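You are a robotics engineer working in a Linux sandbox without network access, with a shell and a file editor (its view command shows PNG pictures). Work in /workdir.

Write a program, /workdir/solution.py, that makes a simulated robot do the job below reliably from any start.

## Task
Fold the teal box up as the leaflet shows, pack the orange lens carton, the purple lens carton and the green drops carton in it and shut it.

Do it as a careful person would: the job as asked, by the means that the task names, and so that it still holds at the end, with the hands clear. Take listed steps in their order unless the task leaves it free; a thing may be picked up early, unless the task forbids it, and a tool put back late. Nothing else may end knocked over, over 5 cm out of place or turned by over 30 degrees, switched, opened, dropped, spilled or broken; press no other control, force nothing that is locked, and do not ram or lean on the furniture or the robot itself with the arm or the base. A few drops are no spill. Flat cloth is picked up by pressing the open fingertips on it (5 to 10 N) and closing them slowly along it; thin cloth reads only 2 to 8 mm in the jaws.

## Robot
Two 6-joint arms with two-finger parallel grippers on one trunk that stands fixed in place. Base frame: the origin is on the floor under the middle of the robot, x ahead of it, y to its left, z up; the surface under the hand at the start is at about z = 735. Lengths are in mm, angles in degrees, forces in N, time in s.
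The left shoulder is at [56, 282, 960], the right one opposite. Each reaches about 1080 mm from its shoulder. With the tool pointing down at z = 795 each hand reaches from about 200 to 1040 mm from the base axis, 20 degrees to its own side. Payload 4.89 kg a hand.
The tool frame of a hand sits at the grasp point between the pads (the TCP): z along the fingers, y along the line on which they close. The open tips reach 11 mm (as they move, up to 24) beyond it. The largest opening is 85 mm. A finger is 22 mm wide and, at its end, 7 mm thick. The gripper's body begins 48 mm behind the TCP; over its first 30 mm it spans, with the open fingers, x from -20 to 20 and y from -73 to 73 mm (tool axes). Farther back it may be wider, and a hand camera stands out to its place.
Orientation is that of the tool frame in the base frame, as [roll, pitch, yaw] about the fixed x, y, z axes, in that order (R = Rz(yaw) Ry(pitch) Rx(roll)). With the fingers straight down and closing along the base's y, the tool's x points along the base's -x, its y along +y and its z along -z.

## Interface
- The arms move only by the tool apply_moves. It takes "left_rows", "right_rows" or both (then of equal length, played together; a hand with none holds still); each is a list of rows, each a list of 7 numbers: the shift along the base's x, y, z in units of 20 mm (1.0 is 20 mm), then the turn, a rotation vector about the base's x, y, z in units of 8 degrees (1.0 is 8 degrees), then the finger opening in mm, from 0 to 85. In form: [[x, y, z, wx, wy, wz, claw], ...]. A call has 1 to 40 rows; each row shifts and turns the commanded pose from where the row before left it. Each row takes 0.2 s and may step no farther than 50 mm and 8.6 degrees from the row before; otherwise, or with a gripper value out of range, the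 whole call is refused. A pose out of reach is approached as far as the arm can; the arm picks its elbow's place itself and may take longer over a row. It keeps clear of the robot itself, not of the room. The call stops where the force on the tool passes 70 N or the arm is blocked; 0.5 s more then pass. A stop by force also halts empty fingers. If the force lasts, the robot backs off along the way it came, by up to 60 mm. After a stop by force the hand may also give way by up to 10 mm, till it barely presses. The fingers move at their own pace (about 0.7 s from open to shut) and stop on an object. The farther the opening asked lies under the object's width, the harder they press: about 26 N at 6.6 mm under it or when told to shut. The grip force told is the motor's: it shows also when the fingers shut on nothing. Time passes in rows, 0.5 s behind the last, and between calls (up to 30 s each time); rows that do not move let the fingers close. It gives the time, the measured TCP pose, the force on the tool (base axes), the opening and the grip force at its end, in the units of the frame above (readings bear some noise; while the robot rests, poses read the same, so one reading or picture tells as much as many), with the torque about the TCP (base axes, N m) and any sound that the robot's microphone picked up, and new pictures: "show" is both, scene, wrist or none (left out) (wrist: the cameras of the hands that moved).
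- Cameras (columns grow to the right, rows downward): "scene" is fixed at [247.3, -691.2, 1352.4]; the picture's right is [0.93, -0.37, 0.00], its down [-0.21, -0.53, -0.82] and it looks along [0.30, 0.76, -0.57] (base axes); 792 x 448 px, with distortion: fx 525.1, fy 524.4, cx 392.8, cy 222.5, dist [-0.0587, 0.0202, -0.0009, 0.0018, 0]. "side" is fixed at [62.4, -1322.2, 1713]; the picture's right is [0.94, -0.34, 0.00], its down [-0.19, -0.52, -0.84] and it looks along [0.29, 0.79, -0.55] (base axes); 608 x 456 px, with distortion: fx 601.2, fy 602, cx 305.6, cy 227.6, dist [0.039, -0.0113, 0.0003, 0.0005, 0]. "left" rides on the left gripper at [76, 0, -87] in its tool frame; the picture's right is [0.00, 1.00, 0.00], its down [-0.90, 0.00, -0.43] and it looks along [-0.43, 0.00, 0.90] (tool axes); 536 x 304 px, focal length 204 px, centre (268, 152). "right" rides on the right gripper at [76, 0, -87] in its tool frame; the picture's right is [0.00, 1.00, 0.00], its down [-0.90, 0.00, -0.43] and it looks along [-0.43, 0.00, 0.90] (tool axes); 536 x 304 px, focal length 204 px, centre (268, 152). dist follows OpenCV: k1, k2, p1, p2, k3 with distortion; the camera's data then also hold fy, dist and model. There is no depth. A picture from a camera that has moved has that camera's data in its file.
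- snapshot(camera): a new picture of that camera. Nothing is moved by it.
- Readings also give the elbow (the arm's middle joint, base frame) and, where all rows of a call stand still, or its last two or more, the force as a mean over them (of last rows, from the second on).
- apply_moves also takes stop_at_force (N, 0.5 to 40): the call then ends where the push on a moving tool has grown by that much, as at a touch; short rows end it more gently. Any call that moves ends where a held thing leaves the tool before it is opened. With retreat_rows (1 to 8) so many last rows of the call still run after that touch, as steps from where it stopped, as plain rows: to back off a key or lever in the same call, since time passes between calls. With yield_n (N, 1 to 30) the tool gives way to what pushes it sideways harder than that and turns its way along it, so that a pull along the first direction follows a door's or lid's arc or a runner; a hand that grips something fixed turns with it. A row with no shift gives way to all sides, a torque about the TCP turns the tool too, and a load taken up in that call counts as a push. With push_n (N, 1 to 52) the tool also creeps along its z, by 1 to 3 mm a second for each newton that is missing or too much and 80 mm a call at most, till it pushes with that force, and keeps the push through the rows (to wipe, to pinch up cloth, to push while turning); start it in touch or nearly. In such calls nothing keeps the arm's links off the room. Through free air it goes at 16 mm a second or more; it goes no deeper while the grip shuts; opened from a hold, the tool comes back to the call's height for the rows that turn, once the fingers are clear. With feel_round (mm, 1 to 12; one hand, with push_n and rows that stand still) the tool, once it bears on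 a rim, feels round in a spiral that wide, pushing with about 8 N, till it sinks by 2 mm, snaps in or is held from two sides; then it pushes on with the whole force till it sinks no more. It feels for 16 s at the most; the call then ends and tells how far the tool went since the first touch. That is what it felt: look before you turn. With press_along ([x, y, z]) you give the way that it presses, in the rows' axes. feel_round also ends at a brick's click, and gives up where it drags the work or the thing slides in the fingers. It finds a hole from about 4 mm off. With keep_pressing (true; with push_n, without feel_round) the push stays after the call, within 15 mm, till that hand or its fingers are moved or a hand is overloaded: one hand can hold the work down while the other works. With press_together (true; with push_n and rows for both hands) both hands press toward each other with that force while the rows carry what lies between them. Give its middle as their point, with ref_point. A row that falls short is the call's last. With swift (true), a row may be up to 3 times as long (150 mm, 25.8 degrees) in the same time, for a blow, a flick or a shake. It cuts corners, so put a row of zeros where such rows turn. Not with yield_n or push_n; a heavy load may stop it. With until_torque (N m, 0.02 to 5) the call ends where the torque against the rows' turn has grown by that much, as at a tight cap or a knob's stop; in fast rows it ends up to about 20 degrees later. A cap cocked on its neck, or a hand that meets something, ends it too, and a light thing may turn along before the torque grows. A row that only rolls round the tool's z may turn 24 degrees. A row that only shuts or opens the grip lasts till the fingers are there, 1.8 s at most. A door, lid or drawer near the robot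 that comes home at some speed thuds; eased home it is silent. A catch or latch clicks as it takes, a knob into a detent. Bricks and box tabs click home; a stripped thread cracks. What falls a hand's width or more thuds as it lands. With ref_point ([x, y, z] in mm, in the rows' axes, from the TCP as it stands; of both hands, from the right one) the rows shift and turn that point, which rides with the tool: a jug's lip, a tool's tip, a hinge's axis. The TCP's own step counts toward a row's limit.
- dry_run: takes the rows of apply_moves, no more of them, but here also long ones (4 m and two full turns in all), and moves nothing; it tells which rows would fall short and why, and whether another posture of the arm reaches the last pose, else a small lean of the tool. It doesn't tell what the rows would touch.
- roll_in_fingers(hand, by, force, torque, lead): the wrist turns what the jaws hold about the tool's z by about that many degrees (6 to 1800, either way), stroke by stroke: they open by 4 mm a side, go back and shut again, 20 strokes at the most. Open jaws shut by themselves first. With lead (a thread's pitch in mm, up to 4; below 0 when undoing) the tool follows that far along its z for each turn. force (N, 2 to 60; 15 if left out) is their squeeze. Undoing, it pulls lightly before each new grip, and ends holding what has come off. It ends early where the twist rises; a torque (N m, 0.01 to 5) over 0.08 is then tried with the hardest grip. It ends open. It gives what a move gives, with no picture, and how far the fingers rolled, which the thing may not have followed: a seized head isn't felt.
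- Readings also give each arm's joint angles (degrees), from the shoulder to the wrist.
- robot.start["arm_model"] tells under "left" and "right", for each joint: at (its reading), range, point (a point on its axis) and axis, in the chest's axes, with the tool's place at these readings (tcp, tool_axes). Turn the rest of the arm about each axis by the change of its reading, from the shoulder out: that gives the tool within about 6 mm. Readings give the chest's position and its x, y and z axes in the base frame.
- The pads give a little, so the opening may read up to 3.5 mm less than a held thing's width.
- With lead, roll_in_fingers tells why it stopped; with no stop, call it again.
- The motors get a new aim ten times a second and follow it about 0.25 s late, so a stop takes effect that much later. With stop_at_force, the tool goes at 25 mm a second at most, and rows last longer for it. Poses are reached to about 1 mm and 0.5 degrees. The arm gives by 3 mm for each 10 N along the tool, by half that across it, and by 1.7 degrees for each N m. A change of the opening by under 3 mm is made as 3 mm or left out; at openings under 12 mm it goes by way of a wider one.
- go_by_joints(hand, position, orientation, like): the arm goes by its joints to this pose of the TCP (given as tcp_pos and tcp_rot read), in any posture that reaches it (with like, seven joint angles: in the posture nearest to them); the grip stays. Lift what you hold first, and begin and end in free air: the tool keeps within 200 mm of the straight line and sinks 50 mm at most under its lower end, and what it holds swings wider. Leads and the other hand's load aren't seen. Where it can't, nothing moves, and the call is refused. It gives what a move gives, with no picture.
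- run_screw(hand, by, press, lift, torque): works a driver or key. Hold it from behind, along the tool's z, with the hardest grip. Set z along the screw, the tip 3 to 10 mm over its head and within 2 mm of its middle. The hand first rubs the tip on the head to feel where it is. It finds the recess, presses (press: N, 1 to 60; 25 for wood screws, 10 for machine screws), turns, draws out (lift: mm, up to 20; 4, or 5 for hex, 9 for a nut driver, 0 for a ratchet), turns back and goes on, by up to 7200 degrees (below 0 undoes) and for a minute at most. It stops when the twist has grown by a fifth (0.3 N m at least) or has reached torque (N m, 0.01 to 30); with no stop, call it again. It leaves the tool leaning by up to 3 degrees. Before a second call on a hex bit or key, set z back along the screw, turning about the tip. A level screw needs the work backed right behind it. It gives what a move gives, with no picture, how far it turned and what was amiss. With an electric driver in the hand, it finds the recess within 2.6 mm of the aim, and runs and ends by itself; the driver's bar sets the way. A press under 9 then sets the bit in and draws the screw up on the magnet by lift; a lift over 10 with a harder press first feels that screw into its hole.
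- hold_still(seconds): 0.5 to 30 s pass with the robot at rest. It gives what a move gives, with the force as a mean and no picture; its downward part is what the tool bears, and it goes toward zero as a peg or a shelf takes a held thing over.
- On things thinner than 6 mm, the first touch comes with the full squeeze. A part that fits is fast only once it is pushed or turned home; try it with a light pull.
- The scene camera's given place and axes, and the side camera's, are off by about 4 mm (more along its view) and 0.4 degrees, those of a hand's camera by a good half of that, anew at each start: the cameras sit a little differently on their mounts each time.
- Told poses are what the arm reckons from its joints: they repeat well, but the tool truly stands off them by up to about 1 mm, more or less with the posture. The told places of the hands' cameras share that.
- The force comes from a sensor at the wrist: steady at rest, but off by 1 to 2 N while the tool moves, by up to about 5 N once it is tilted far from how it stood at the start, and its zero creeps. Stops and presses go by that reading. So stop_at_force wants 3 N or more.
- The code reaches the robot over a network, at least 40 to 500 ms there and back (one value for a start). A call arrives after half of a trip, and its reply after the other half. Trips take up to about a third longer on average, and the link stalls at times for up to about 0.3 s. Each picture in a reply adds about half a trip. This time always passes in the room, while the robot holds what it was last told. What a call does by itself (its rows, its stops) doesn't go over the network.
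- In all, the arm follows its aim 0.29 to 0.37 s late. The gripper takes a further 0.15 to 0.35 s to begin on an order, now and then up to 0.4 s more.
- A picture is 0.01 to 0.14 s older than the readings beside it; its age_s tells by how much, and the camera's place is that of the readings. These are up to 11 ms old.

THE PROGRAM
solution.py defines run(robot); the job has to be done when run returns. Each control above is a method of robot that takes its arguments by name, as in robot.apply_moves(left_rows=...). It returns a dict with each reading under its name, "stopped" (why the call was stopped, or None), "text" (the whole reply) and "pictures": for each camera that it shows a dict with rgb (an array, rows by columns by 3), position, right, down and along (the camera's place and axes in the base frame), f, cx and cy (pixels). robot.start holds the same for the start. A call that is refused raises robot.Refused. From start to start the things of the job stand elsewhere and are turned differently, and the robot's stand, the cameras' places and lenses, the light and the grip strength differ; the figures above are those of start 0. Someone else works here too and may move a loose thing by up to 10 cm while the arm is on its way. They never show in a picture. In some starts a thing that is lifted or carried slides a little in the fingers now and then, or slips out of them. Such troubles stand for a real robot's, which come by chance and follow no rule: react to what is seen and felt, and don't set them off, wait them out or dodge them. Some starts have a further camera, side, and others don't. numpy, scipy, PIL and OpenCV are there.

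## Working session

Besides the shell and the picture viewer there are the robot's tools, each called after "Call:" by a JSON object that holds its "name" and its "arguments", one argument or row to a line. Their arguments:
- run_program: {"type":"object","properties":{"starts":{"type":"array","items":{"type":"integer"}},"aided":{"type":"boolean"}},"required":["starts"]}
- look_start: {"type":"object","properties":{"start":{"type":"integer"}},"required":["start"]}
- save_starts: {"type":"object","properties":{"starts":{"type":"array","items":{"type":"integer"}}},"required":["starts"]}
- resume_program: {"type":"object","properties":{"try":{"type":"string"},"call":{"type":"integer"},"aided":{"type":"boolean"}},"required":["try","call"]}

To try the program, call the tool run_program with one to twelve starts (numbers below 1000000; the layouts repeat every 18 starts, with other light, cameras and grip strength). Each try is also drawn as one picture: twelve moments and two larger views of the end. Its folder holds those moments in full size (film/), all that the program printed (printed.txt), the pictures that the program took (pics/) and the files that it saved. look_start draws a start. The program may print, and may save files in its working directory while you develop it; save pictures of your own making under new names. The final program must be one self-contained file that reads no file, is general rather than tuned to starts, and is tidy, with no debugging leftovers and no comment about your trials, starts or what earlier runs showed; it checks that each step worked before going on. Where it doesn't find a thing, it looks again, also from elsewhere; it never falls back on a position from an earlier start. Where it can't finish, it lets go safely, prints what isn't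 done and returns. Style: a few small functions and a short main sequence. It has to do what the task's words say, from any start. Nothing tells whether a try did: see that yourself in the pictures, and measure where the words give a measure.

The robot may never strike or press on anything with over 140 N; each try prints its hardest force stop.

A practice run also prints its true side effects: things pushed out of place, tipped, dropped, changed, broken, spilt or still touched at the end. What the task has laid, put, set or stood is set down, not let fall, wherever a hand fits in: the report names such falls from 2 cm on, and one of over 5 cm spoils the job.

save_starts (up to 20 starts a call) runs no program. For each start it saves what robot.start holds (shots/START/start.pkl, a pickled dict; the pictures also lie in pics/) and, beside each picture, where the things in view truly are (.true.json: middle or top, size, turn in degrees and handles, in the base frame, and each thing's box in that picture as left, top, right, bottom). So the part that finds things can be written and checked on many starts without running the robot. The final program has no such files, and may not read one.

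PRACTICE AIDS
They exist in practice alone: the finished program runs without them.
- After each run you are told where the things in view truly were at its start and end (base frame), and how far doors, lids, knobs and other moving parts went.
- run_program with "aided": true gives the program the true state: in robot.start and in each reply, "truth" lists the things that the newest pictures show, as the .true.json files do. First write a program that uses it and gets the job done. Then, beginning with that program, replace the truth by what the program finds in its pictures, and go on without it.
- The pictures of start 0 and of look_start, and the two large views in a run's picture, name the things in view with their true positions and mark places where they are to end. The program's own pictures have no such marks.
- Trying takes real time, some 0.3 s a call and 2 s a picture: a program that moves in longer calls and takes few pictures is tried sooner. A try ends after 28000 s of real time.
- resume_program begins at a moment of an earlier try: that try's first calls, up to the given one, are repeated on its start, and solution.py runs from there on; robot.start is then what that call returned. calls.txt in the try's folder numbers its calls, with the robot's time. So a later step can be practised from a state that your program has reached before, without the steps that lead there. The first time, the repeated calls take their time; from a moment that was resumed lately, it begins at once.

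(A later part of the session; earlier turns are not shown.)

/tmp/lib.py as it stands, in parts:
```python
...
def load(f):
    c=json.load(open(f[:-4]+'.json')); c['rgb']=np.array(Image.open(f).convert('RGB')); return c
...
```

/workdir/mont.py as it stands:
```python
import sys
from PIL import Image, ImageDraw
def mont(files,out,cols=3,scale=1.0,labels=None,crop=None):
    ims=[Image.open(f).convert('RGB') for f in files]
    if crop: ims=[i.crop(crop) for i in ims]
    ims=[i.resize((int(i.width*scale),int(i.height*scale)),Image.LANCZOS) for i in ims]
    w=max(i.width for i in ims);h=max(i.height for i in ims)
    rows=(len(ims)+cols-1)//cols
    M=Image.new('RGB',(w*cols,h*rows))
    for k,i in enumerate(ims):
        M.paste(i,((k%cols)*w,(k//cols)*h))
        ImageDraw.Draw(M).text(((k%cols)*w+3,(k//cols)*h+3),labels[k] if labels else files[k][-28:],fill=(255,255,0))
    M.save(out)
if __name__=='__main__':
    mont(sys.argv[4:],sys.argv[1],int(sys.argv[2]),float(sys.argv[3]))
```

```bash
cd /workdir; cat src/b_vision.py; ls runs/056_start67; cat runs/056_start67/printed.txt; wc -l runs/056_start67/calls.txt
```

```text
# ---------------------------------------------------------------- seeing

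class View:
    """A hand camera's picture, balanced so that the table is white."""

    def __init__(self, picture, mount):
        rgb = picture["rgb"].astype(np.float32)
        pixels = rgb[::3, ::3].reshape(-1, 3)
        pixels = pixels[np.ptp(pixels, axis=1) < 0.3 * pixels.max(1)]
        light, level = pixels.sum(1), np.percentile(pixels.sum(1), 85)
        self.rgb = rgb / np.median(pixels[(light > 0.75 * level) & (light <= level)], 0)
        smooth = cv2.GaussianBlur(self.rgb, (0, 0), 0.7)
        self.hue, strength, light = cv2.split(cv2.cvtColor(smooth, cv2.COLOR_RGB2HSV))
        self.chroma = strength * light
        self.teal = (abs(wrap(self.hue - TEAL)) < 20) & (strength > 0.33) & (self.chroma > 0.07)
        self.dark = (light < 0.4) & ~self.teal
        enclosed = binary_fill_holes(binary_closing(self.teal, np.ones((5, 5))))
        self.evidence = np.select([self.teal | enclosed, self.dark], [1, 0], -1).astype(np.float32)
        self.place = np.array(picture["position"], float)
        self.axes = np.array([picture["right"], picture["down"], picture["along"]], float)
        self.f, self.centre = picture["f"], np.array([picture["cx"], picture["cy"]]) - 0.5
        self.mount = mount    # how the camera truly sits: a shift in mm and a turn in mrad

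    def project(self, points, mount=None):
        mount = self.mount if mount is None else mount
        local = (points - self.place) @ self.axes.T
        local = local + mount[:3] + np.cross(mount[3:] / 1000, local)
        return self.f * local[..., :2] / np.maximum(local[..., 2:], 10) + self.centre

    def ground(self, pixels, z):
        rays = np.c_[(pixels - self.centre) / self.f, np.ones(len(pixels))] @ self.axes
        return self.place + rays * (z - self.place[2]) / np.minimum(rays[:, 2:], -0.05)

    def cover(self, polygons):
        mask = np.zeros(self.teal.shape, np.uint8)
        for corners in polygons:
            cv2.fillPoly(mask, [np.rint(16 * self.project(corners)).astype(np.int32)], 1, shift=4)
        return mask


def sample(image, pixels, outside=0.0):
    pixels = pixels.astype(np.float32)
    return cv2.remap(image.astype(np.float32), pixels[..., 0], pixels[..., 1], cv2.INTER_LINEAR,
                     borderMode=cv2.BORDER_CONSTANT, borderValue=outside)


def silhouette(view, angles, pose):
    """Points of the box's expected outline in a view: panel, flat place, pixel, outward normal."""
    moves, mask = folded(angles), view.cover(outlines(angles, pose).values())
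    viewer = turn(Z, -pose[2]) @ (view.place - [pose[0], pose[1], TABLE])
    for name in PANELS:
        rotation, shift = moves[name]
        flat, along = rim(PANELS[name][3], 5)
        flat[:, 2] += HALF * np.sign((rotation.T @ (viewer - shift))[2] - HALF)
        pixels, ahead = (view.project(placed(p @ rotation.T + shift, pose)) for p in (flat, flat + along))
        normals = (ahead - pixels)[:, ::-1] * [1, -1]
        normals /= np.linalg.norm(normals, axis=1, keepdims=True) + 1e-9
        for way in (normals, -normals):
            probes = pixels[:, None] + way[:, None] * np.array([3, 5.5, -2.5, -5])[:, None]
            covered = sample(mask, probes, 0.5)
            keep = (covered[:, :2].max(1) < 0.1) & (covered[:, 2:].min(1) > 0.9)
            if keep.any():
                yield name, flat[keep], pixels[keep], way[keep]


def find_edges(view, pixels, normals, reach):
    """How far along each normal teal turns into table (nan where it doesn't), and which are unhidden."""
    steps = np.arange(-reach - 4, reach + 4.1, 0.5)
    probes = pixels[:, None] + normals[:, None] * steps[:, None]
    teal = sample(np.maximum(view.rgb[..., 1] - view.rgb[..., 0], 0), probes)
    dark = sample(view.dark, probes, 1.0)
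    offsets = np.full(len(pixels), np.nan)
    for i, line in enumerate(teal):
        k = 8 + np.argmax(np.convolve(line, [-1] * 8 + [0] + [1] * 8, "valid"))
        inner, outer = line[k - 8:k - 4].mean(), line[k + 5:k + 9].mean()
        if inner > 0.08 and outer < 0.35 * inner and dark[i, k + 4:k + 9].max() < 0.5:
            offsets[i] = steps[k - 4] - 0.25 + 0.5 * np.clip((line[k - 4:k + 5] - outer) / (inner - outer), 0, 1).sum()
    return offsets, dark[:, abs(steps) <= 4].max(1) < 0.5


def fit_box(views, angles, pose, free=(), calibrate=False):
    """Fit the pose, the free hinges and perhaps the camera's mount to the teal outline.

    Returns the pose, the angles, the mount and the share of the outline that is where it should be."""
    start = np.r_[pose, [angles[name] for name in free], views[0].mount, 0.0]
    spread = np.r_[100, 100, 50, [30] * len(free), np.repeat([0.8, 1.5], 3) * (1 if calibrate else 1e-4), 0.5]

    def unpack(x):
        return x[:3], {**angles, **dict(zip(free, x[3:-7]))}, x[-7:-1]

    def misses(x, matches):
        now, bent, mount = unpack(x)
        moves = folded(bent)
        return np.concatenate([[0.0]] + [
            ((view.project(placed(flat @ moves[name][0].T + moves[name][1], now), mount) - seen) * way).sum(1) + x[-1]
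            for view, name, flat, seen, way in matches])

    x = start
    for reach in (12, 7, 3, 3):
        matches, expected = [], 0
        for view in views:
            for name, flat, pixels, way in silhouette(view, unpack(x)[1], x[:3]):
                offsets, unhidden = find_edges(view, pixels, way, reach)
                ok = np.isfinite(offsets)
                matches.append((view, name, flat[ok], (pixels + way * offsets[:, None])[ok], way[ok]))
                expected += (unhidden | ok).sum()
        x = start + spread * least_squares(
            lambda d: np.r_[misses(start + spread * d, matches), 0.5 * d], (x - start) / spread,
            loss="cauchy", f_scale=reach / 5, x_scale="jac", max_nfev=12).x
    return (*unpack(x), (abs(misses(x, matches)) < 1.2).sum() / max(expected, 40))


def search_box(views, angles):
    """The box's pose and the quality of its fit, wherever it lies in these views."""
    shape = outlines(angles, (0, 0, 0)).values()
    points = np.concatenate([c.mean(0) + (c - c.mean(0)) * share for c in shape for share in (0.4, 0.9)])
    maps = [cv2.GaussianBlur(view.evidence, (0, 0), 3) for view in views]
    places = np.mgrid[200:1000:14, -500:600:14, 0:1].reshape(3, -1).T.astype(float)
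    places = places[sum(sample(m, v.project(places + TABLE * Z)[None])[0] for v, m in zip(views, maps)) > 0]
    if not len(places):
        return None, 0.0
    guesses = []
    for yaw in range(-180, 180, 5):
        trial = places[:, None] + points @ turn(Z, yaw).T
        score = sum(sample(m, v.project(trial)).sum(1) for v, m in zip(views, maps))
        guesses.append((score.max(), (*places[score.argmax(), :2], yaw)))
    peaks = [guess for k, guess in enumerate(guesses) if guess == max(guesses[(k + j) % 72] for j in range(-4, 5))]
    fits = [fit_box(views, angles, guess) for _, guess in sorted(peaks)[-3:]]
    pose, _, _, quality = max(fits, key=lambda fit: fit[3])
    return pose, quality


def coverage(view, angles, pose):
    """How many pixels of teal the box would cover in a view, less those of the table."""
    return (view.cover(outlines(angles, pose).values()) * view.evidence).sum()


class Patch:
    """A patch of a carton's colour in a view."""

    def __init__(self, view, shown, blob):
        self.view, self.pixels = view, np.argwhere(blob & (shown > 0.5))[:, ::-1]
        low, high = self.pixels.min(0), self.pixels.max(0) + 2 * MARGIN
        self.origin, window = low - MARGIN, np.s_[low[1]:high[1], low[0]:high[0]]
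        self.shown, self.teal, self.unhidden = (np.pad(image, MARGIN)[window] for image in
                                                (shown, view.teal & (shown < 0.5), ~view.dark | (shown > 0.5)))

    def draw(self, points):
        """The share of each pixel that these points' hull covers, and its area beyond the patch's window."""
        hull = cv2.convexHull(np.float32(self.view.project(points) - self.origin))
        drawn = np.zeros(4 * np.array(self.shown.shape), np.uint8)
        cv2.fillConvexPoly(drawn, np.rint(64 * hull + 24).astype(np.int32), 255, shift=4)
        drawn = cv2.resize(drawn, self.shown.shape[::-1], interpolation=cv2.INTER_AREA) / np.float32(255)
        return drawn, max(0, cv2.contourArea(hull) - drawn.sum())

    def match(self, corners):
        """How well a carton with these corners and a white label fits the patch, and what share of it shows."""
        (drawn, amiss), top = self.draw(corners), corners[4:]
        if (self.view.place - top[0]) @ (top[0] - corners[0]) > 0:
            label, _ = self.draw(np.concatenate([top[:2] + share * (top[3] - top[0]) for share in (0.08, 0.38)]))
            drawn, amiss = drawn - label, amiss + (label * self.teal).sum()
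        visible = (drawn * self.unhidden).sum()
        return 2 * (drawn * self.shown).sum() / (visible + amiss + self.shown.sum()), visible / (drawn.sum() + 1)


def find_patches(view, carton):
    """The largest patches of a carton's colour in a view."""
    shown = np.clip(view.chroma / carton.chroma - 0.5, 0, 1) * (abs(wrap(view.hue - carton.hue)) < 22)
    shown = cv2.morphologyEx(shown.astype(np.float32), cv2.MORPH_CLOSE, np.ones((3, 3)))
    _, blobs, stats, _ = cv2.connectedComponentsWithStats(cv2.dilate(np.uint8(shown > 0.5), np.ones((9, 9))))
    areas = stats[:, cv2.CC_STAT_AREA]
    return [Patch(view, shown, blobs == k) for k in 1 + np.argsort(-areas[1:])[:3] if 400 < areas[k] < 40000]


def climb(rating, x, sizes):
    """From x, the nearest peak of a rating, sought in steps of these sizes."""
    for size in sizes:
        x = minimize(lambda x: -rating(x), x, method="Nelder-Mead", options=dict(
            initial_simplex=x + size * np.eye(len(x) + 1, len(x)), xatol=size / 10, fatol=0.001)).x
    return x


def find_carton(view, carton, bottom=0.0):
    """The pose of a carton that lies flat, either side up, and how well that matches the view, from 0 to 1."""
    upright, best = block(carton) + bottom * Z, (None, 0.0)
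    ways = (upright, 0), (upright, 180), (upright[::-1], 0)
    for patch, (corners, flip) in product(find_patches(view, carton), ways):
        def rating(pose):
            return patch.match(placed(corners, pose))[0]

        middle, (a, b), yaw = cv2.minAreaRect(np.float32(view.ground(patch.pixels, TABLE + upright[4, 2])[:, :2]))
        guess = np.array([*middle, yaw + 90 * (a < b) + flip])
        pose = climb(rating, max((guess + turn(Z, guess[2]) @ (v * V) for v in range(-12, 13, 3)), key=rating), (6, 2))
        best = max(best, (pose, np.prod(patch.match(placed(corners, pose)))), key=lambda found: found[1])
    return best


def best_sighting(views, carton, bottom=0.0):
    return max((find_carton(view, carton, bottom) for view in views), key=lambda found: found[1])


def find_tilted(views, carton, pose):
    """A carton's middle and axes, however it lies, from close views of its rough pose."""
    def size(patch):
        return (np.linalg.norm(patch.view.ground(patch.pixels, TABLE + 25)[:, :2] - pose[:2], axis=1) < 80).sum()

    patches = [max(patches, key=size) for view in views if (patches := find_patches(view, carton))]
    patches = [patch for patch in patches if size(patch) > 250]
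    if len(patches) < 2:
        raise Failed(f"the {carton.name} was not where it had been seen")
    corners = block(carton) - carton.size[2] / 2 * Z

    def rating(x):
        points = x[:3] + corners @ turn(x[3:], 1).T
        return np.mean([patch.match(points)[0] for patch in patches]) + 0.01 * min(0, points[:, 2].min() - TABLE)

    sights = [np.array([p.view.ground(p.pixels, TABLE + z).mean(0) for p in patches]) for z in range(10, 130, 4)]
    surface, fits = min(sights, key=lambda points: points.std(0).sum()).mean(0), []
    for roll in range(0, 360, 45):
        turns = Rotation.from_euler("xyz", list(product([roll], range(-80, 81, 20), range(0, 360, 15))), True)
        middles = surface - 10 * Z - turns.apply(7 * V) * (cos(roll) > 0.5)
        fits.append(climb(rating, max(np.c_[middles, turns.as_rotvec(degrees=True)], key=rating), [8]))
    x = climb(rating, max(fits, key=rating), (6, 3))
    return x[:3], turn(x[3:], 1)
calls.txt
film
film.png
pics
printed.txt
solution.py
Could not pack the cartons: it is out of reach
Could not pack the cartons: it is out of reach
Could not pack the cartons: it is out of reach
Could not pack the cartons: it is out of reach
Could not pack the cartons: it is out of reach
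Not done: pack the cartons, shut the lid, take the hands away
384 runs/056_start67/calls.txt
```

```bash
cd /workdir; head -c 1500 runs/056_start67/calls.txt; echo; cut -c1-170 runs/056_start67/calls.txt | sed -n '225,300p'; ls runs/056_start67/pics | head -100 | tr '\n' ' '
```

```text
1 1.4 s apply_moves
2 4.0 s apply_moves
3 4.2 s snapshot
4 4.5 s snapshot
5 7.2 s apply_moves
6 7.3 s snapshot
7 7.6 s snapshot
8 24.3 s apply_moves
9 28.4 s apply_moves
10 28.5 s snapshot
11 30.5 s apply_moves
12 32.6 s apply_moves
13 34.6 s apply_moves
14 40.3 s apply_moves
15 40.5 s snapshot
16 41.9 s apply_moves
17 44.1 s apply_moves
18 46.1 s apply_moves
19 47.9 s apply_moves
20 49.8 s apply_moves
21 53.3 s apply_moves
22 53.5 s snapshot
23 55.6 s apply_moves
24 57.6 s apply_moves
25 59.8 s apply_moves
26 62.2 s apply_moves
27 62.4 s snapshot
28 63.9 s apply_moves
29 66.1 s apply_moves
30 68.1 s apply_moves
31 69.9 s apply_moves
32 71.8 s apply_moves
33 76.7 s apply_moves
34 76.8 s snapshot
35 78.8 s apply_moves
36 80.9 s apply_moves
37 82.9 s apply_moves
38 87.8 s apply_moves
39 87.9 s snapshot
40 89.6 s apply_moves
41 92.0 s apply_moves
42 94.0 s apply_moves
43 95.8 s apply_moves
44 98.1 s apply_moves
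45 101.7 s apply_moves
46 101.8 s snapshot
47 102.1 s snapshot
48 104.6 s apply_moves
49 104.8 s snapshot
50 105.1 s snapshot
51 116.7 s apply_moves
52 120.5 s apply_moves
53 125.6 s apply_moves
54 128.1 s apply_moves
55 129.7 s apply_moves
56 133.8 s apply_moves
57 136.3 s apply_moves
58 137.9 s apply_moves
59 147.7 s apply_moves
60 149.9 s apply_moves
61 152.3 s apply_moves
62 155.4 s apply_moves
63 155.5 s snapshot
64 155.8 s snapshot
65 158.3 s apply_moves
66 158.4 s snapshot
67 158.7 s snapshot
68 167.8 s apply_moves
69 172.8 s apply_moves
70 173.0 s snapshot
71 177.
225 631.4 s apply_moves
226 638.1 s hold_still
227 639.9 s apply_moves
228 641.7 s apply_moves
229 643.9 s apply_moves
230 644.1 s snapshot
231 647.1 s apply_moves
232 648.5 s apply_moves
233 650.8 s apply_moves
234 654.5 s apply_moves
235 656.5 s apply_moves
236 658.3 s apply_moves
237 658.5 s snapshot
238 665.0 s apply_moves
239 667.2 s apply_moves
240 668.7 s apply_moves
241 671.3 s apply_moves
242 675.1 s apply_moves
243 678.9 s apply_moves
244 685.6 s hold_still
245 687.4 s apply_moves
246 689.2 s apply_moves
247 693.9 s apply_moves
248 694.1 s snapshot
249 697.9 s apply_moves
250 699.3 s apply_moves
251 704.9 s apply_moves
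252 708.5 s apply_moves
253 710.5 s apply_moves
254 712.4 s apply_moves
255 712.5 s snapshot
256 721.1 s apply_moves
257 723.6 s apply_moves
258 725.8 s apply_moves
259 730.8 s apply_moves
260 736.5 s hold_still
261 739.3 s apply_moves
262 741.7 s apply_moves
263 746.9 s apply_moves
264 748.3 s apply_moves
265 750.8 s apply_moves
266 750.9 s snapshot
267 755.8 s apply_moves
268 757.7 s apply_moves
269 757.8 s snapshot
270 762.2 s apply_moves
271 762.4 s snapshot
272 764.6 s apply_moves
273 764.7 s snapshot
274 769.0 s apply_moves
275 775.7 s apply_moves
276 775.9 s snapshot
277 777.9 s apply_moves
278 779.9 s apply_moves
279 781.9 s apply_moves
280 783.9 s apply_moves
281 785.8 s apply_moves
282 788.6 s apply_moves
283 788.8 s snapshot
284 790.9 s apply_moves
285 793.1 s apply_moves
286 793.3 s snapshot
287 795.4 s apply_moves
288 797.1 s apply_moves
289 798.9 s apply_moves
290 800.7 s apply_moves
291 802.4 s apply_moves
292 807.0 s apply_moves
293 808.5 s apply_moves
294 811.1 s apply_moves
295 811.2 s snapshot
296 811.5 s snapshot
297 814.1 s apply_moves
298 814.2 s snapshot
299 814.5 s snapshot
300 843.7 s apply_moves
000_left.json 000_left.png 000_right.json 000_right.png 000_scene.json 000_scene.png 000_side.json 000_side.png 003_left.json 003_left.png 004_right.json 004_right.png 007_left.json 007_left.png 008_right.json 008_right.png 012_right.json 012_right.png 019_right.json 019_right.png 028_right.json 028_right.png 034_right.json 034_right.png 043_right.json 043_right.png 050_right.json 050_right.png 060_left.json 060_left.png 061_right.json 061_right.png 063_left.json 063_left.png 064_right.json 064_right.png 081_left.json 081_left.png 083_right.json 083_right.png 085_left.json 085_left.png 086_right.json 086_right.png 090_left.json 090_left.png 093_left.json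 093_left.png 095_left.json 095_left.png 099_right.json 099_right.png 102_right.json 102_right.png 104_right.json 104_right.png 111_right.json 111_right.png 125_right.json 125_right.png 133_right.json 133_right.png 146_right.json 146_right.png 154_right.json 154_right.png 178_right.json 178_right.png 186_right.json 186_right.png 204_right.json 204_right.png 207_right.json 207_right.png 218_left.json 218_left.png 242_left.json 242_left.png 254_left.json 254_left.png 261_left.json 261_left.png 273_left.json 273_left.png 281_left.json 281_left.png 293_left.json 293_left.png 300_left.json 300_left.png 312_right.json 312_right.png 315_right.json 315_right.png 317_right.json 317_right.png 319_right.json 319_right.png 323_right.json 323_right.png 
```

View /workdir/runs/056_start67/film.png

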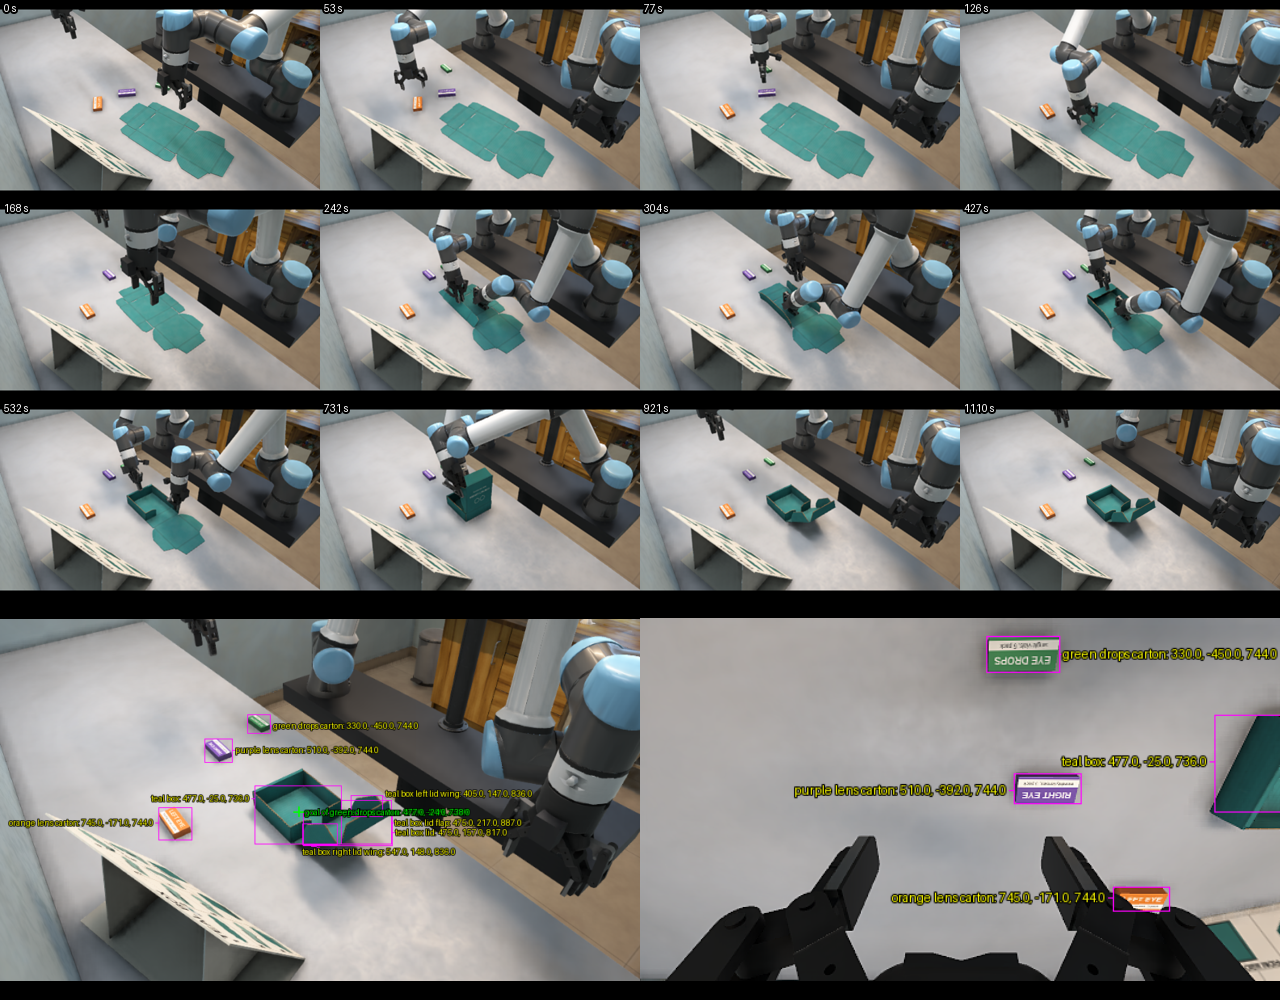

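```bash
cd /workdir; ls runs/056_start67/pics | grep png | tail -42 | tr '\n' ' '; python3 - <<'E'
import json,glob
for f in sorted(glob.glob('runs/056_start67/pics/*.json')):
    n=int(f.split('/')[-1][:3])
    if n<52 or 310<n<345:
        d=json.load(open(f)); print(f.split('/')[-1], [round(x) for x in d['position']], [round(x,2) for x in d['right']], [round(x,2) for x in d['along']])
E
cut -c1-170 runs/056_start67/calls.txt | sed -n '300,384p' | tr '\n' ';'
```

```text
281_left.png 293_left.png 300_left.png 312_right.png 315_right.png 317_right.png 319_right.png 323_right.png 330_right.png 333_right.png 342_left.png 343_right.png 345_left.png 346_right.png 350_right.png 352_right.png 354_right.png 357_right.png 366_left.png 367_right.png 369_left.png 370_right.png 374_right.png 376_right.png 378_right.png 381_right.png 390_left.png 391_right.png 393_left.png 394_right.png 398_right.png 400_right.png 402_right.png 405_right.png 414_left.png 415_right.png 417_left.png 418_right.png 422_right.png 424_right.png 426_right.png 429_right.png 000_left.json [479, 238, 1090] [-0.0, 1.0, -0.0] [0.43, -0.0, -0.9]
000_right.json [599, -364, 1151] [-0.0, 1.0, -0.0] [0.43, -0.0, -0.9]
000_scene.json [927, 645, 1472] [-0.79, 0.61, 0.0] [-0.46, -0.6, -0.65]
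000_side.json [265, -557, 1617] [0.91, -0.42, 0.0] [0.29, 0.62, -0.73]
003_left.json [379, 252, 1185] [-0.0, 1.0, 0.0] [0.27, 0.0, -0.96]
004_right.json [379, -251, 1184] [-0.0, 1.0, -0.0] [0.27, -0.0, -0.96]
007_left.json [600, 252, 1186] [-0.0, 1.0, -0.0] [0.43, -0.0, -0.9]
008_right.json [599, -252, 1185] [-0.0, 1.0, -0.0] [0.43, -0.0, -0.9]
012_right.json [282, -40, 942] [0.87, 0.49, -0.0] [0.21, -0.38, -0.9]
019_right.json [388, -465, 880] [-1.0, 0.0, -0.0] [0.0, 0.43, -0.9]
028_right.json [645, -258, 943] [-0.89, 0.45, -0.0] [0.2, 0.38, -0.9]
034_right.json [743, -245, 878] [-1.0, -0.0, -0.0] [0.0, 0.43, -0.9]
043_right.json [451, -141, 943] [0.5, 0.87, 0.0] [0.37, -0.21, -0.9]
050_right.json [511, -465, 879] [-1.0, -0.0, 0.0] [-0.01, 0.43, -0.9]
312_right.json [475, -153, 985] [-1.0, -0.01, 0.0] [-0.0, 0.43, -0.9]
315_right.json [475, -154, 985] [-1.0, -0.01, 0.0] [-0.0, 0.43, -0.9]
317_right.json [449, -65, 964] [-1.0, 0.0, -0.01] [0.01, 0.23, -0.97]
319_right.json [500, -35, 966] [-1.0, 0.0, 0.0] [-0.0, 0.23, -0.97]
323_right.json [388, -313, 942] [1.0, 0.01, -0.0] [0.0, -0.43, -0.9]
330_right.json [388, -315, 942] [1.0, 0.0, 0.0] [0.0, -0.43, -0.9]
333_right.json [328, -373, 943] [1.0, 0.01, 0.0] [0.01, -0.43, -0.9]
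342_left.json [379, 252, 1186] [-0.0, 1.0, 0.0] [0.27, 0.0, -0.96]
343_right.json [379, -251, 1185] [-0.0, 1.0, -0.0] [0.27, -0.0, -0.96]
300 843.7 s apply_moves;301 848.9 s apply_moves;302 849.1 s snapshot;303 852.6 s apply_moves;304 852.8 s snapshot;305 855.0 s apply_moves;306 855.1 s snapshot;307 859.1 s apply_moves;308 865.8 s apply_moves;309 866.0 s snapshot;310 868.0 s apply_moves;311 869.4 s apply_moves;312 871.3 s apply_moves;313 873.3 s apply_moves;314 874.9 s apply_moves;315 879.7 s apply_moves;316 881.1 s apply_moves;317 883.7 s apply_moves;318 883.9 s snapshot;319 884.1 s snapshot;320 886.7 s apply_moves;321 886.8 s snapshot;322 887.1 s snapshot;323 920.8 s apply_moves;324 926.0 s apply_moves;325 926.1 s snapshot;326 929.7 s apply_moves;327 929.9 s snapshot;328 932.0 s apply_moves;329 932.1 s snapshot;330 935.2 s apply_moves;331 941.8 s apply_moves;332 941.9 s snapshot;333 943.9 s apply_moves;334 945.2 s apply_moves;335 947.0 s apply_moves;336 948.8 s apply_moves;337 950.7 s apply_moves;338 955.4 s apply_moves;339 956.9 s apply_moves;340 959.5 s apply_moves;341 959.6 s snapshot;342 959.9 s snapshot;343 962.5 s apply_moves;344 962.6 s snapshot;345 962.9 s snapshot;346 996.6 s apply_moves;347 1001.8 s apply_moves;348 1001.9 s snapshot;349 1006.3 s apply_moves;350 1006.4 s snapshot;351 1008.6 s apply_moves;352 1008.8 s snapshot;353 1012.6 s apply_moves;354 1019.3 s apply_moves;355 1019.4 s snapshot;356 1021.5 s apply_moves;357 1022.9 s apply_moves;358 1024.7 s apply_moves;359 1026.8 s apply_moves;360 1028.4 s apply_moves;361 1033.2 s apply_moves;362 1034.6 s apply_moves;363 1037.2 s apply_moves;364 1037.3 s snapshot;365 1037.6 s snapshot;366 1040.1 s apply_moves;367 1040.3 s snapshot;368 1040.6 s snapshot;369 1074.2 s apply_moves;370 1079.4 s apply_moves;371 1079.6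 s snapshot;372 1083.2 s apply_moves;373 1083.3 s snapshot;374 1085.5 s apply_moves;375 1085.7 s snapshot;376 1088.8 s apply_moves;377 1095.5 s apply_moves;378 1095.7 s snapshot;379 1097.8 s apply_moves;380 1099.6 s apply_moves;381 1101.4 s apply_moves;382 1103.2 s apply_moves;383 1104.8 s apply_moves;384 1109.6 s apply_moves;
```

```bash
cd /workdir; P=runs/056_start67/pics; python3 mont.py v/s67.png 3 0.8 $P/019_right.png $P/050_right.png $P/081_left.png $P/323_right.png $P/330_right.png $P/333_right.png; python3 - <<'E'
import pickle,glob
fs=sorted(glob.glob('shots/*/start.pkl'))
d=pickle.load(open(fs[0],'rb'))
print(d.keys()); 
import pprint; pprint.pprint(d['arm_model'], width=160)
E
```

```text
dict_keys(['stopped', 'text', 't', 'left_tcp_pos', 'left_tcp_rot', 'left_wrist_force', 'left_moment', 'left_opening', 'left_grasp_force', 'left_joint angles', 'left_elbow', 'right_tcp_pos', 'right_tcp_rot', 'right_wrist_force', 'right_moment', 'right_opening', 'right_grasp_force', 'right_joint angles', 'right_elbow', 'chest position', 'chest axes', 'pictures', 'arm_model'])
{'left': {'at': [1.7, 6.44, 0.0, 107.69, 114.14, 89.96, 1.71],
          'axis': [[0.0, 0.0, -1.0],
                   [0.0297, 0.9996, 0.0],
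                   [0.0, 0.0, 0.0],
                   [0.0297, 0.9996, 0.0],
                   [-0.0297, -0.9996, 0.0],
                   [0.9996, -0.0297, 0.0002],
                   [-0.0001, 0.0007, 1.0]],
          'point': [[60.0, 420.0, 0.0],
                    [55.9, 282.1, 0.0],
                    [55.9, 282.1, 0.0],
                    [107.5, 411.6, 422.3],
                    [465.0, 401.0, 262.1],
                    [461.3, 274.0, 262.1],
                    [561.2, 271.0, 162.1]],
          'range': [[-170.0, 170.0], [-95.0, 112.0], [0.0, 0.0], [2.0, 164.0], [-66.0, 273.0], [-170.0, 170.0], [-175.0, 175.0]],
          'slides': [False, False, False, False, False, False, False],
          'tcp': [561.3, 270.9, 20.0],
          'tool_axes': [[-1.0, -0.0002, -0.0001], [-0.0002, 1.0, -0.0007], [0.0001, -0.0007, -1.0]]},
 'right': {'at': [-2.6, 22.76, 0.0, 83.15, 105.92, 90.01, -2.62],
           'axis': [[0.0, 0.0, 1.0],
                    [0.0454, 0.999, 0.0],
                    [0.0, 0.0, 0.0],
                    [0.0454, 0.999, 0.0],
                    [-0.0454, -0.999, 0.0],
                    [-0.999, 0.0454, -0.0001],
                    [0.0001, -0.0002, -1.0]],
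           'point': [[60.0, -420.0, 0.0],
                     [66.3, -282.1, 0.0],
                     [66.3, -282.1, 0.0],
                     [224.6, -420.5, 391.9],
                     [601.2, -437.6, 284.4],
                     [606.9, -310.7, 284.4],
                     [706.8, -315.3, 184.5]],
           'range': [[-170.0, 170.0], [-95.0, 112.0], [0.0, 0.0], [2.0, 164.0], [-66.0, 273.0], [-170.0, 170.0], [-175.0, 175.0]],
           'slides': [False, False, False, False, False, False, False],
           'tcp': [706.8, -315.3, 42.4],
           'tool_axes': [[-1.0, -0.0003, -0.0001], [-0.0003, 1.0, -0.0002], [0.0001, -0.0002, -1.0]]}}
```

View /workdir/v/s67.png

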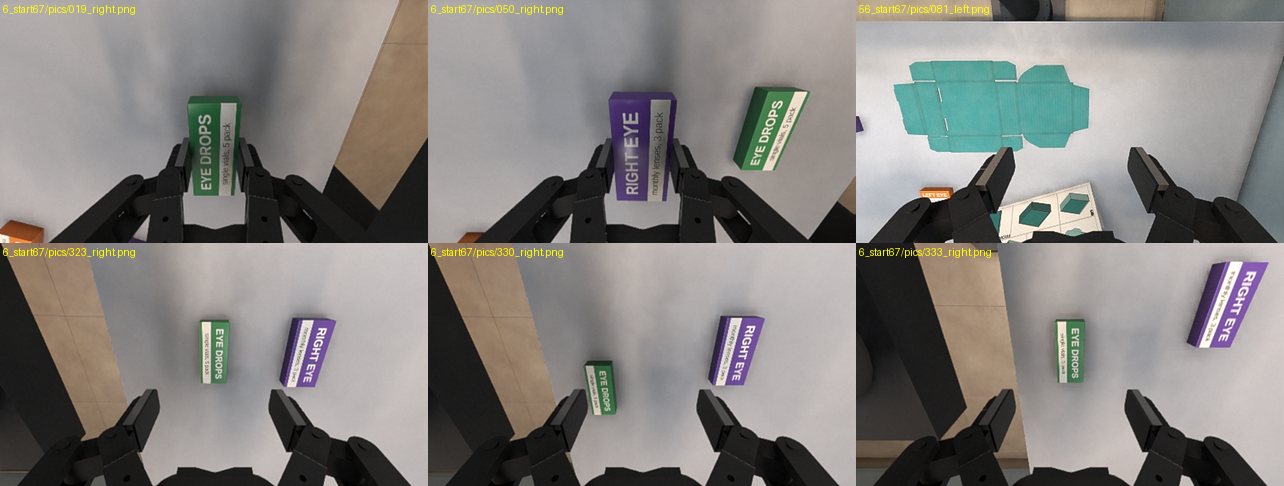

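```bash
cd /workdir; cat build.py harness.py; echo ------; cat dev.py; echo -----; cat ed.py; python3 - <<'E'
import json,glob,numpy as np,re
seen={}
for d in sorted(glob.glob('shots/*')):
    n=int(d.split('/')[-1]) if d.split('/')[-1].isdigit() else None
    if n is None: continue
    for f in glob.glob(d+'/pics/*.true.json')+glob.glob(d+'/*.true.json'):
        t=json.load(open(f))
        items=t if isinstance(t,list) else t.get('things',t)
        for it in items:
            if 'carton' in it.get('name','') and 'goal' not in it['name']:
                p=it.get('middle') or it.get('top')
                seen[(n,it['name'])]=p
for k,p in sorted(seen.items()):
    dl=np.hypot(p[0]-60,p[1]-420); dr=np.hypot(p[0]-60,p[1]+420)
    print(k[0],k[1][:3],[round(x) for x in p[:2]],round(dl),round(dr),end=' | ')
E
```

```text
import sys,glob
src=''.join(open(f).read() for f in sorted(glob.glob('/workdir/src/*.py')))
a=dict(x.split('=') for x in sys.argv[1:] if '=' in x)
if 'dev' in sys.argv:
    src+=open('/workdir/harness.py').read()+f"\nRESUME={('/workdir/'+glob.glob('runs/'+a['resume'].split(':')[0]+'*')[0]+'/state'+a['resume'].split(':')[1]+'.pkl') if 'resume' in a else None!r}\nUNTIL={a.get('until',99)}\n"
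    if 'extra' in a: src+=open(a['extra']).read()
compile(src,'solution.py','exec')
open('/workdir/solution.py','w').write(src); print(len(src.split('\n')),'lines')


# ================================================================ DEV HARNESS
import pickle, sys, time, traceback
np.set_printoptions(suppress=True, precision=1, linewidth=200)
WATCH = (); LIMIT = 1700
_LOG = open('log.txt', 'w')
def log(*a): _LOG.write(' '.join(map(str, a)) + '\n'); _LOG.flush()
_NAMES = {'right side': ('side', 1), 'left side': ('side', -1), 'front wall': 'front', 'wall top': 'top', 'inner wall': 'inner',
          'back wall': 'back', 'lid': 'lid', 'lid flap': 'flap', 'right lid wing': ('wing', 1), 'left lid wing': ('wing', -1)}
_PIV = {'right side': (76.5, 0), 'left side': (-76.5, 0), 'back wall': (0, 81), 'front wall': (0, -82)}
class _Spy:
    def __init__(s, robot, n=0):
        s._r = robot; s.start = robot.start; s.Refused = robot.Refused; s.n = n; s.rig = None; s.T = {}; s.pics = []
    def _who(s):
        f = sys._getframe(2); out = []
        while f and f.f_code.co_name not in ('attempt', 'run'):
            if f.f_code.co_name not in ('move', '<listcomp>', 'spy', 'wait'): out.append(f'{f.f_code.co_name}:{f.f_lineno}')
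            f = f.f_back
        return '<'.join([o.split(':')[0] for o in out[:1] if len(out) > 1 and o.split(':')[0] in ('travel', 'touch', 'grip', 'press', 'lift_off', 'look')] + [o for o in out if o.split(':')[0] not in ('travel', 'touch', 'grip', 'press', 'lift_off', 'look')][:1])
    def _hand(s, r, h):
        box = s.rig.box if s.rig.box is not None else BASE
        R = Rotation.from_euler('xyz', r[h + '_tcp_rot'], degrees=True).as_matrix(); B = turn(Z, box[2])
        p = np.array(r[h + '_tcp_pos']) + R[:, 2] * finger_length(r[h + '_opening'])
        return f"{h[0]}{(p - [*box[:2], TABLE]) @ B} F{np.array(r[h + '_wrist_force']) @ B} g{r[h + '_opening']:.1f}{'/%.0f' % r[h + '_grasp_force'] if r[h + '_grasp_force'] > 3 else ''} e{np.linalg.norm(np.array(r[h + '_tcp_pos']) - s.rig.hands[h].aim.place):.1f}"
    def truth(s, r):
        T = {t['name'].replace('teal box ', ''): t for t in r.get('truth', [])}; s.T = T
        if not T: return ''
        ab = lambda n: ''.join(w[0] for w in n.split()).upper() if n != 'lid' else 'LID'
        b = T.get('teal box')
        return (f"{b['centre']} {b['yaw']} " if b else '') + ' '.join(f"{ab(n)}={t['now']:.0f}" for n, t in sorted(T.items()) if 'now' in t and abs(t['now']) > 1.5) + ' ' + ' '.join(f"{n[0]}{[round(x) for x in t['centre']]}{t['yaw']:.0f}{'^%d' % t['tilt'] if t.get('tilt') else ''}" for n, t in T.items() if 'carton' in n and 'goal' not in n)
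    def apply_moves(s, **k):
        who = s._who(); watch = who.split('<')[0].split(':')[0] in WATCH or (who.split('<')[0] in ('touch', 'press') and who.split('<')[-1].split(':')[0] in WATCH)
        if watch: k['show'] = 'scene'
        r = s._r.apply_moves(**k); s.n += 1
        if r['t'] > LIMIT: raise RuntimeError('time limit')
        extra = [l[:150] for l in r['text'].split('\n') if l and not l.startswith(('left_', 'right_', 'chest', 't:', 'left joints', 'right joints', 'stops so far', 'stopped')) and 'picture' not in l]
        why = r['stopped'] or ''
        why = 'TOUCH' if 'as was asked' in why else 'LEFT' if 'held thing left' in why else why[:200]
        log(s.n, f"t{r['t']:.0f}", who, ' | '.join(s._hand(r, h) for h in ('left', 'right') if h + '_rows' in k), why, *extra)
        if watch: log('          >', s.truth(r))
        return r
    def hold_still(s, **k):
        r = s._r.hold_still(**k); s.n += 1; log(s.n, 'wait', ' | '.join(s._hand(r, h) for h in ('left', 'right'))); return r
    def snapshot(s, **k):
        r = s._r.snapshot(**k); s.n += 1; log(s.n, 'SNAP', k['camera'], s.truth(r)); return r
def _spy(name, show):
    f = globals()[name]
    def spy(*a, **k):
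        t = time.process_time(); out = f(*a, **k); log('     ', name, show(out, a, k), f'{time.process_time() - t:.1f}s'); return out
    globals()[name] = spy
_spy('fit_box', lambda o, a, k: f"{o[0]} q{o[3]:.2f} " + ' '.join(f'{n}={o[1][n]:.1f}' for n in (a[3] if len(a) > 3 else ())) + (f' mount {o[2]}' if k.get('calibrate') else ''))
_spy('choose_workplace', lambda o, a, k: o)
_spy('find_tilted', lambda o, a, k: f'{o[0]} yaw {np.degrees(np.arctan2(o[1][1,0],o[1][0,0])):.0f} tilt {np.degrees(np.arccos(o[1][2,2])):.0f} pitch {np.degrees(np.arcsin(o[1][2,0])):.0f}')
_spy('choose_grip', lambda o, a, k: f'{o[0].place} fingers {100*o[0].axes[:,2]} w{o[1]} clear {clearance(a[0],a[1],o[0]):.1f}')
_spy('still_to_pack', lambda o, a, k: [c.name[0] for c in o])
_spy('choose_parking', lambda o, a, k: o)
_fc = find_carton
def find_carton(view, carton, *a, **k):
    o = _fc(view, carton, *a, **k)
    if view.place[2] < TABLE + 400 and o[0] is not None: log('      carton', carton.name[0], o[0], f'{o[1]:.2f}')
    return o
_KEEP = ('box', 'workplace', 'room', 'near', 'angles')
def _save(rig, number):
    S = {k: getattr(rig, k) for k in _KEEP}
    S.update(cartons={c.name: p for c, p in rig.cartons.items()}, roles=rig.front and (rig.front.name, rig.back.name), number=number,
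             hands={n: (h.mount, h.pressing, tuple(h.aim)) for n, h in rig.hands.items()})
    pickle.dump(S, open(f'state{rig.robot.n}.pkl', 'wb'))
def _load(rig, path):
    S = pickle.load(open(path, 'rb'))
    for k in _KEEP: setattr(rig, k, S[k])
    rig.cartons = {c: S['cartons'][c.name] for c in CARTONS if c.name in S['cartons']}
    if S['roles']: rig.front, rig.back = (rig.hands[n] for n in S['roles'])
    for n, (m, p, a) in S['hands'].items(): rig.hands[n].mount, rig.hands[n].pressing, rig.hands[n].aim = m, p, Pose(*a)
    return S['number']
def run(robot):
    spy = _Spy(robot, int(RESUME.split('state')[-1][:-4]) if RESUME else 0); rig = spy.rig = Rig(spy)
    globals()['print'] = lambda *a: (log('###', *a), sys.stdout.write(' '.join(map(str, a))[:160] + '\n'))
    first = _load(rig, RESUME) if RESUME else 0
    try:
        for number, step in enumerate(STEPS):
            if first <= number < UNTIL:
                _save(rig, number); log('=====', number, step[0], 'state', spy.n)
                if not attempt(rig, *step): print('Not done:', step[0]); return
        _save(rig, min(UNTIL, len(STEPS))); log('===== end', spy.n)
        if UNTIL >= len(STEPS): spy.snapshot(camera='scene'); print('done')
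    except Exception:
        log(traceback.format_exc()); print('EXCEPTION', traceback.format_exc()[-150:])
------

LIMIT = 1750
_carry, _move, DROP = carry, Hand.move, {'left': 2, 'now': None, 'done': set()}
def carry(rig, hand, carton, goal, bottom=0.0):
    if 'rng' not in DROP:
        DROP['rng'] = np.random.default_rng(int(abs(rig.box[0] * 1000))); DROP['done'].add(CARTONS[DROP['rng'].integers(4) % 3])
    if bottom and carton not in DROP['done']:
        DROP['done'].add(carton); DROP['now'] = (goal, DROP['rng'].uniform(25, 150), carton)
    _carry(rig, hand, carton, goal, bottom)
def move(self, poses, **k):
    if DROP['now'] and len(poses) > 4:
        goal, d, carton = DROP['now']; DROP['now'] = None
        i = int(np.argmin([abs(np.linalg.norm(p.place[:2] - goal[:2]) - d) for p in poses]))
        log('### DROP', carton.name, relative(np.r_[poses[i].place[:2], 0], self.rig.box)[:2])
        poses = poses[:i] + [p._replace(opening=carton.size[1] + 4) for p in poses[i:]]
    return _move(self, poses, **k)
Hand.move = move
-----
def sub(f,a,b,n=1):
    f='/workdir/src/'+f.replace('.py','')+'.py'; s=open(f).read(); assert s.count(a)==n,(f,a,s.count(a)); open(f,'w').write(s.replace(a,b))
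def fn(f,name,new):
    "replace a top-level function"
    import re
    f='/workdir/src/'+f.replace('.py','')+'.py'; s=open(f).read(); a=s.index('def '+name+'(')
    m=re.search(r'\n\n\n(?=\S)',s[a:]); b=a+m.start()+1 if m else len(s)
    open(f,'w').write(s[:a]+new.strip('\n')+'\n'+s[b:])Traceback (most recent call last):
  File "<stdin>", line 14, in <module>
TypeError: 'NoneType' object is not subscriptable
```

```bash
cd /workdir; python3 - <<'E'
import json,glob,numpy as np,re
seen={}
for d in sorted(glob.glob('shots/*')):
    n=int(d.split('/')[-1]) if d.split('/')[-1].isdigit() else None
    if n is None: continue
    for f in glob.glob(d+'/pics/*.true.json')+glob.glob(d+'/*.true.json'):
        t=json.load(open(f))
        items=t if isinstance(t,list) else t.get('things',t)
        for it in items:
            if 'carton' in it.get('name','') and 'goal' not in it['name']:
                seen[(n,it['name'])]=it['centre']
last=None
for k,p in sorted(seen.items()):
    dl=np.hypot(p[0]-60,p[1]-420); dr=np.hypot(p[0]-60,p[1]+420)
    if k[0]!=last: print(); print(k[0],end=': '); last=k[0]
    print(k[1][:1],[round(x) for x in p[:2]],round(dl),round(dr),end=' | ')
E
echo; grep -h choose_parking runs/050_*/log.txt | awk '{print $2,$3,$4}' | tr -d '[' | python3 -c "
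import sys,numpy as np
for l in sys.stdin:
    v=[float(x) for x in l.split()[:2]]
    print(v, round(min(np.hypot(v[0]-60,v[1]-420),np.hypot(v[0]-60,v[1]+420))),end='; ')"
```

```text
0: g [565, -49] 689 627 | o [409, -90] 618 480 | p [400, -223] 727 393 | 
1: g [545, -234] 814 519 | o [705, -192] 889 684 | p [427, -228] 745 414 | 
2: g [567, -116] 738 591 | o [559, -322] 894 509 | p [389, -286] 779 355 | 
3: g [312, -253] 719 302 | o [508, -350] 891 453 | p [551, -198] 789 539 | 
4: g [313, -8] 497 483 | o [420, -185] 704 430 | p [516, -77] 674 571 | 
5: g [446, -219] 747 435 | o [530, -340] 894 477 | p [346, -192] 676 366 | 
6: g [618, -68] 741 660 | o [509, -169] 741 514 | p [323, -148] 626 378 | 
7: g [532, -165] 752 536 | o [362, -137] 634 414 | p [380, -44] 564 494 | 
8: g [481, -116] 682 519 | o [353, 0] 512 512 | p [476, -10] 598 584 | 
9: g [640, -127] 797 650 | o [416, -291] 795 379 | p [543, -221] 803 522 | 
10: g [525, -46] 658 597 | o [327, -17] 512 483 | p [403, -130] 648 449 | 
11: g [376, 121] 435 627 | o [371, -185] 680 390 | p [605, -129] 774 618 | 
12: g [571, -217] 817 550 | o [423, -286] 794 387 | p [370, -64] 575 472 | 
13: g [320, -105] 586 408 | o [679, -192] 870 660 | p [514, -176] 749 515 | 
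14: g [676, -17] 755 736 | o [368, -80] 587 459 | p [488, -85] 662 544 | 
15: g [484, -177] 732 489 | o [370, -140] 640 418 | p [593, -311] 905 544 | 
16: g [694, -64] 798 727 | o [367, -117] 619 431 | p [496, -182] 743 497 | 
17: g [599, -75] 732 640 | o [625, -198] 837 607 | p [807, -258] 1009 764 | 
[725.0, -160.0] 714; [430.0, -390.0] 371; [550.0, -390.0] 491; [725.0, -160.0] 714; [725.0, -160.0] 714; [725.0, -160.0] 714; [725.0, -160.0] 714; [725.0, -160.0] 714; [725.0, -160.0] 714; [725.0, -160.0] 714; [725.0, -160.0] 714; [535.0, -390.0] 476; [765.0, -285.0] 718; [415.0, -390.0] 356; [765.0, -285.0] 718; [735.0, -275.0] 690; [550.0, -390.0] 491; [400.0, -390.0] 341; [735.0, -275.0] 690; [455.0, -390.0] 396; [735.0, -275.0] 690; [390.0, -400.0] 331; [685.0, -205.0] 661; [400.0, -400.0] 341; [400.0, -400.0] 341; [400.0, -400.0] 341; [400.0, -400.0] 341; [715.0, -80.0] 738; [715.0, -200.0] 691; [715.0, -320.0] 663; [715.0, -80.0] 738; [715.0, -80.0] 738; [715.0, -170.0] 701; [715.0, -50.0] 752; [715.0, -50.0] 752; [715.0, -50.0] 752; [735.0, -135.0] 733; [390.0, -390.0] 331; [510.0, -390.0] 451; [390.0, -390.0] 331; [735.0, -110.0] 743; [420.0, -390.0] 361; [540.0, -390.0] 481; [735.0, -70.0] 760; [735.0, -105.0] 745; [390.0, -410.0] 330; [510.0, -410.0] 450; [735.0, -105.0] 745; [735.0, -105.0] 745; [755.0, -220.0] 723; [755.0, -220.0] 723; [435.0, -390.0] 376; [555.0, -390.0] 496; [755.0, -120.0] 757; [755.0, -120.0] 757; [755.0, -120.0] 757; [485.0, -390.0] 426; [765.0, -170.0] 748; [605.0, -390.0] 546; [765.0, -170.0] 748; [765.0, -170.0] 748; [765.0, -170.0] 748; [765.0, -170.0] 748; [765.0, -170.0] 748; [755.0, -60.0] 783; [405.0, -390.0] 346; [525.0, -390.0] 466; [525.0, -390.0] 466; [765.0, -50.0] 796; [645.0, 515.0] 593; [645.0, -415.0] 585; [790.0, -415.0]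 730; [700.0, 440.0] 640; 
```

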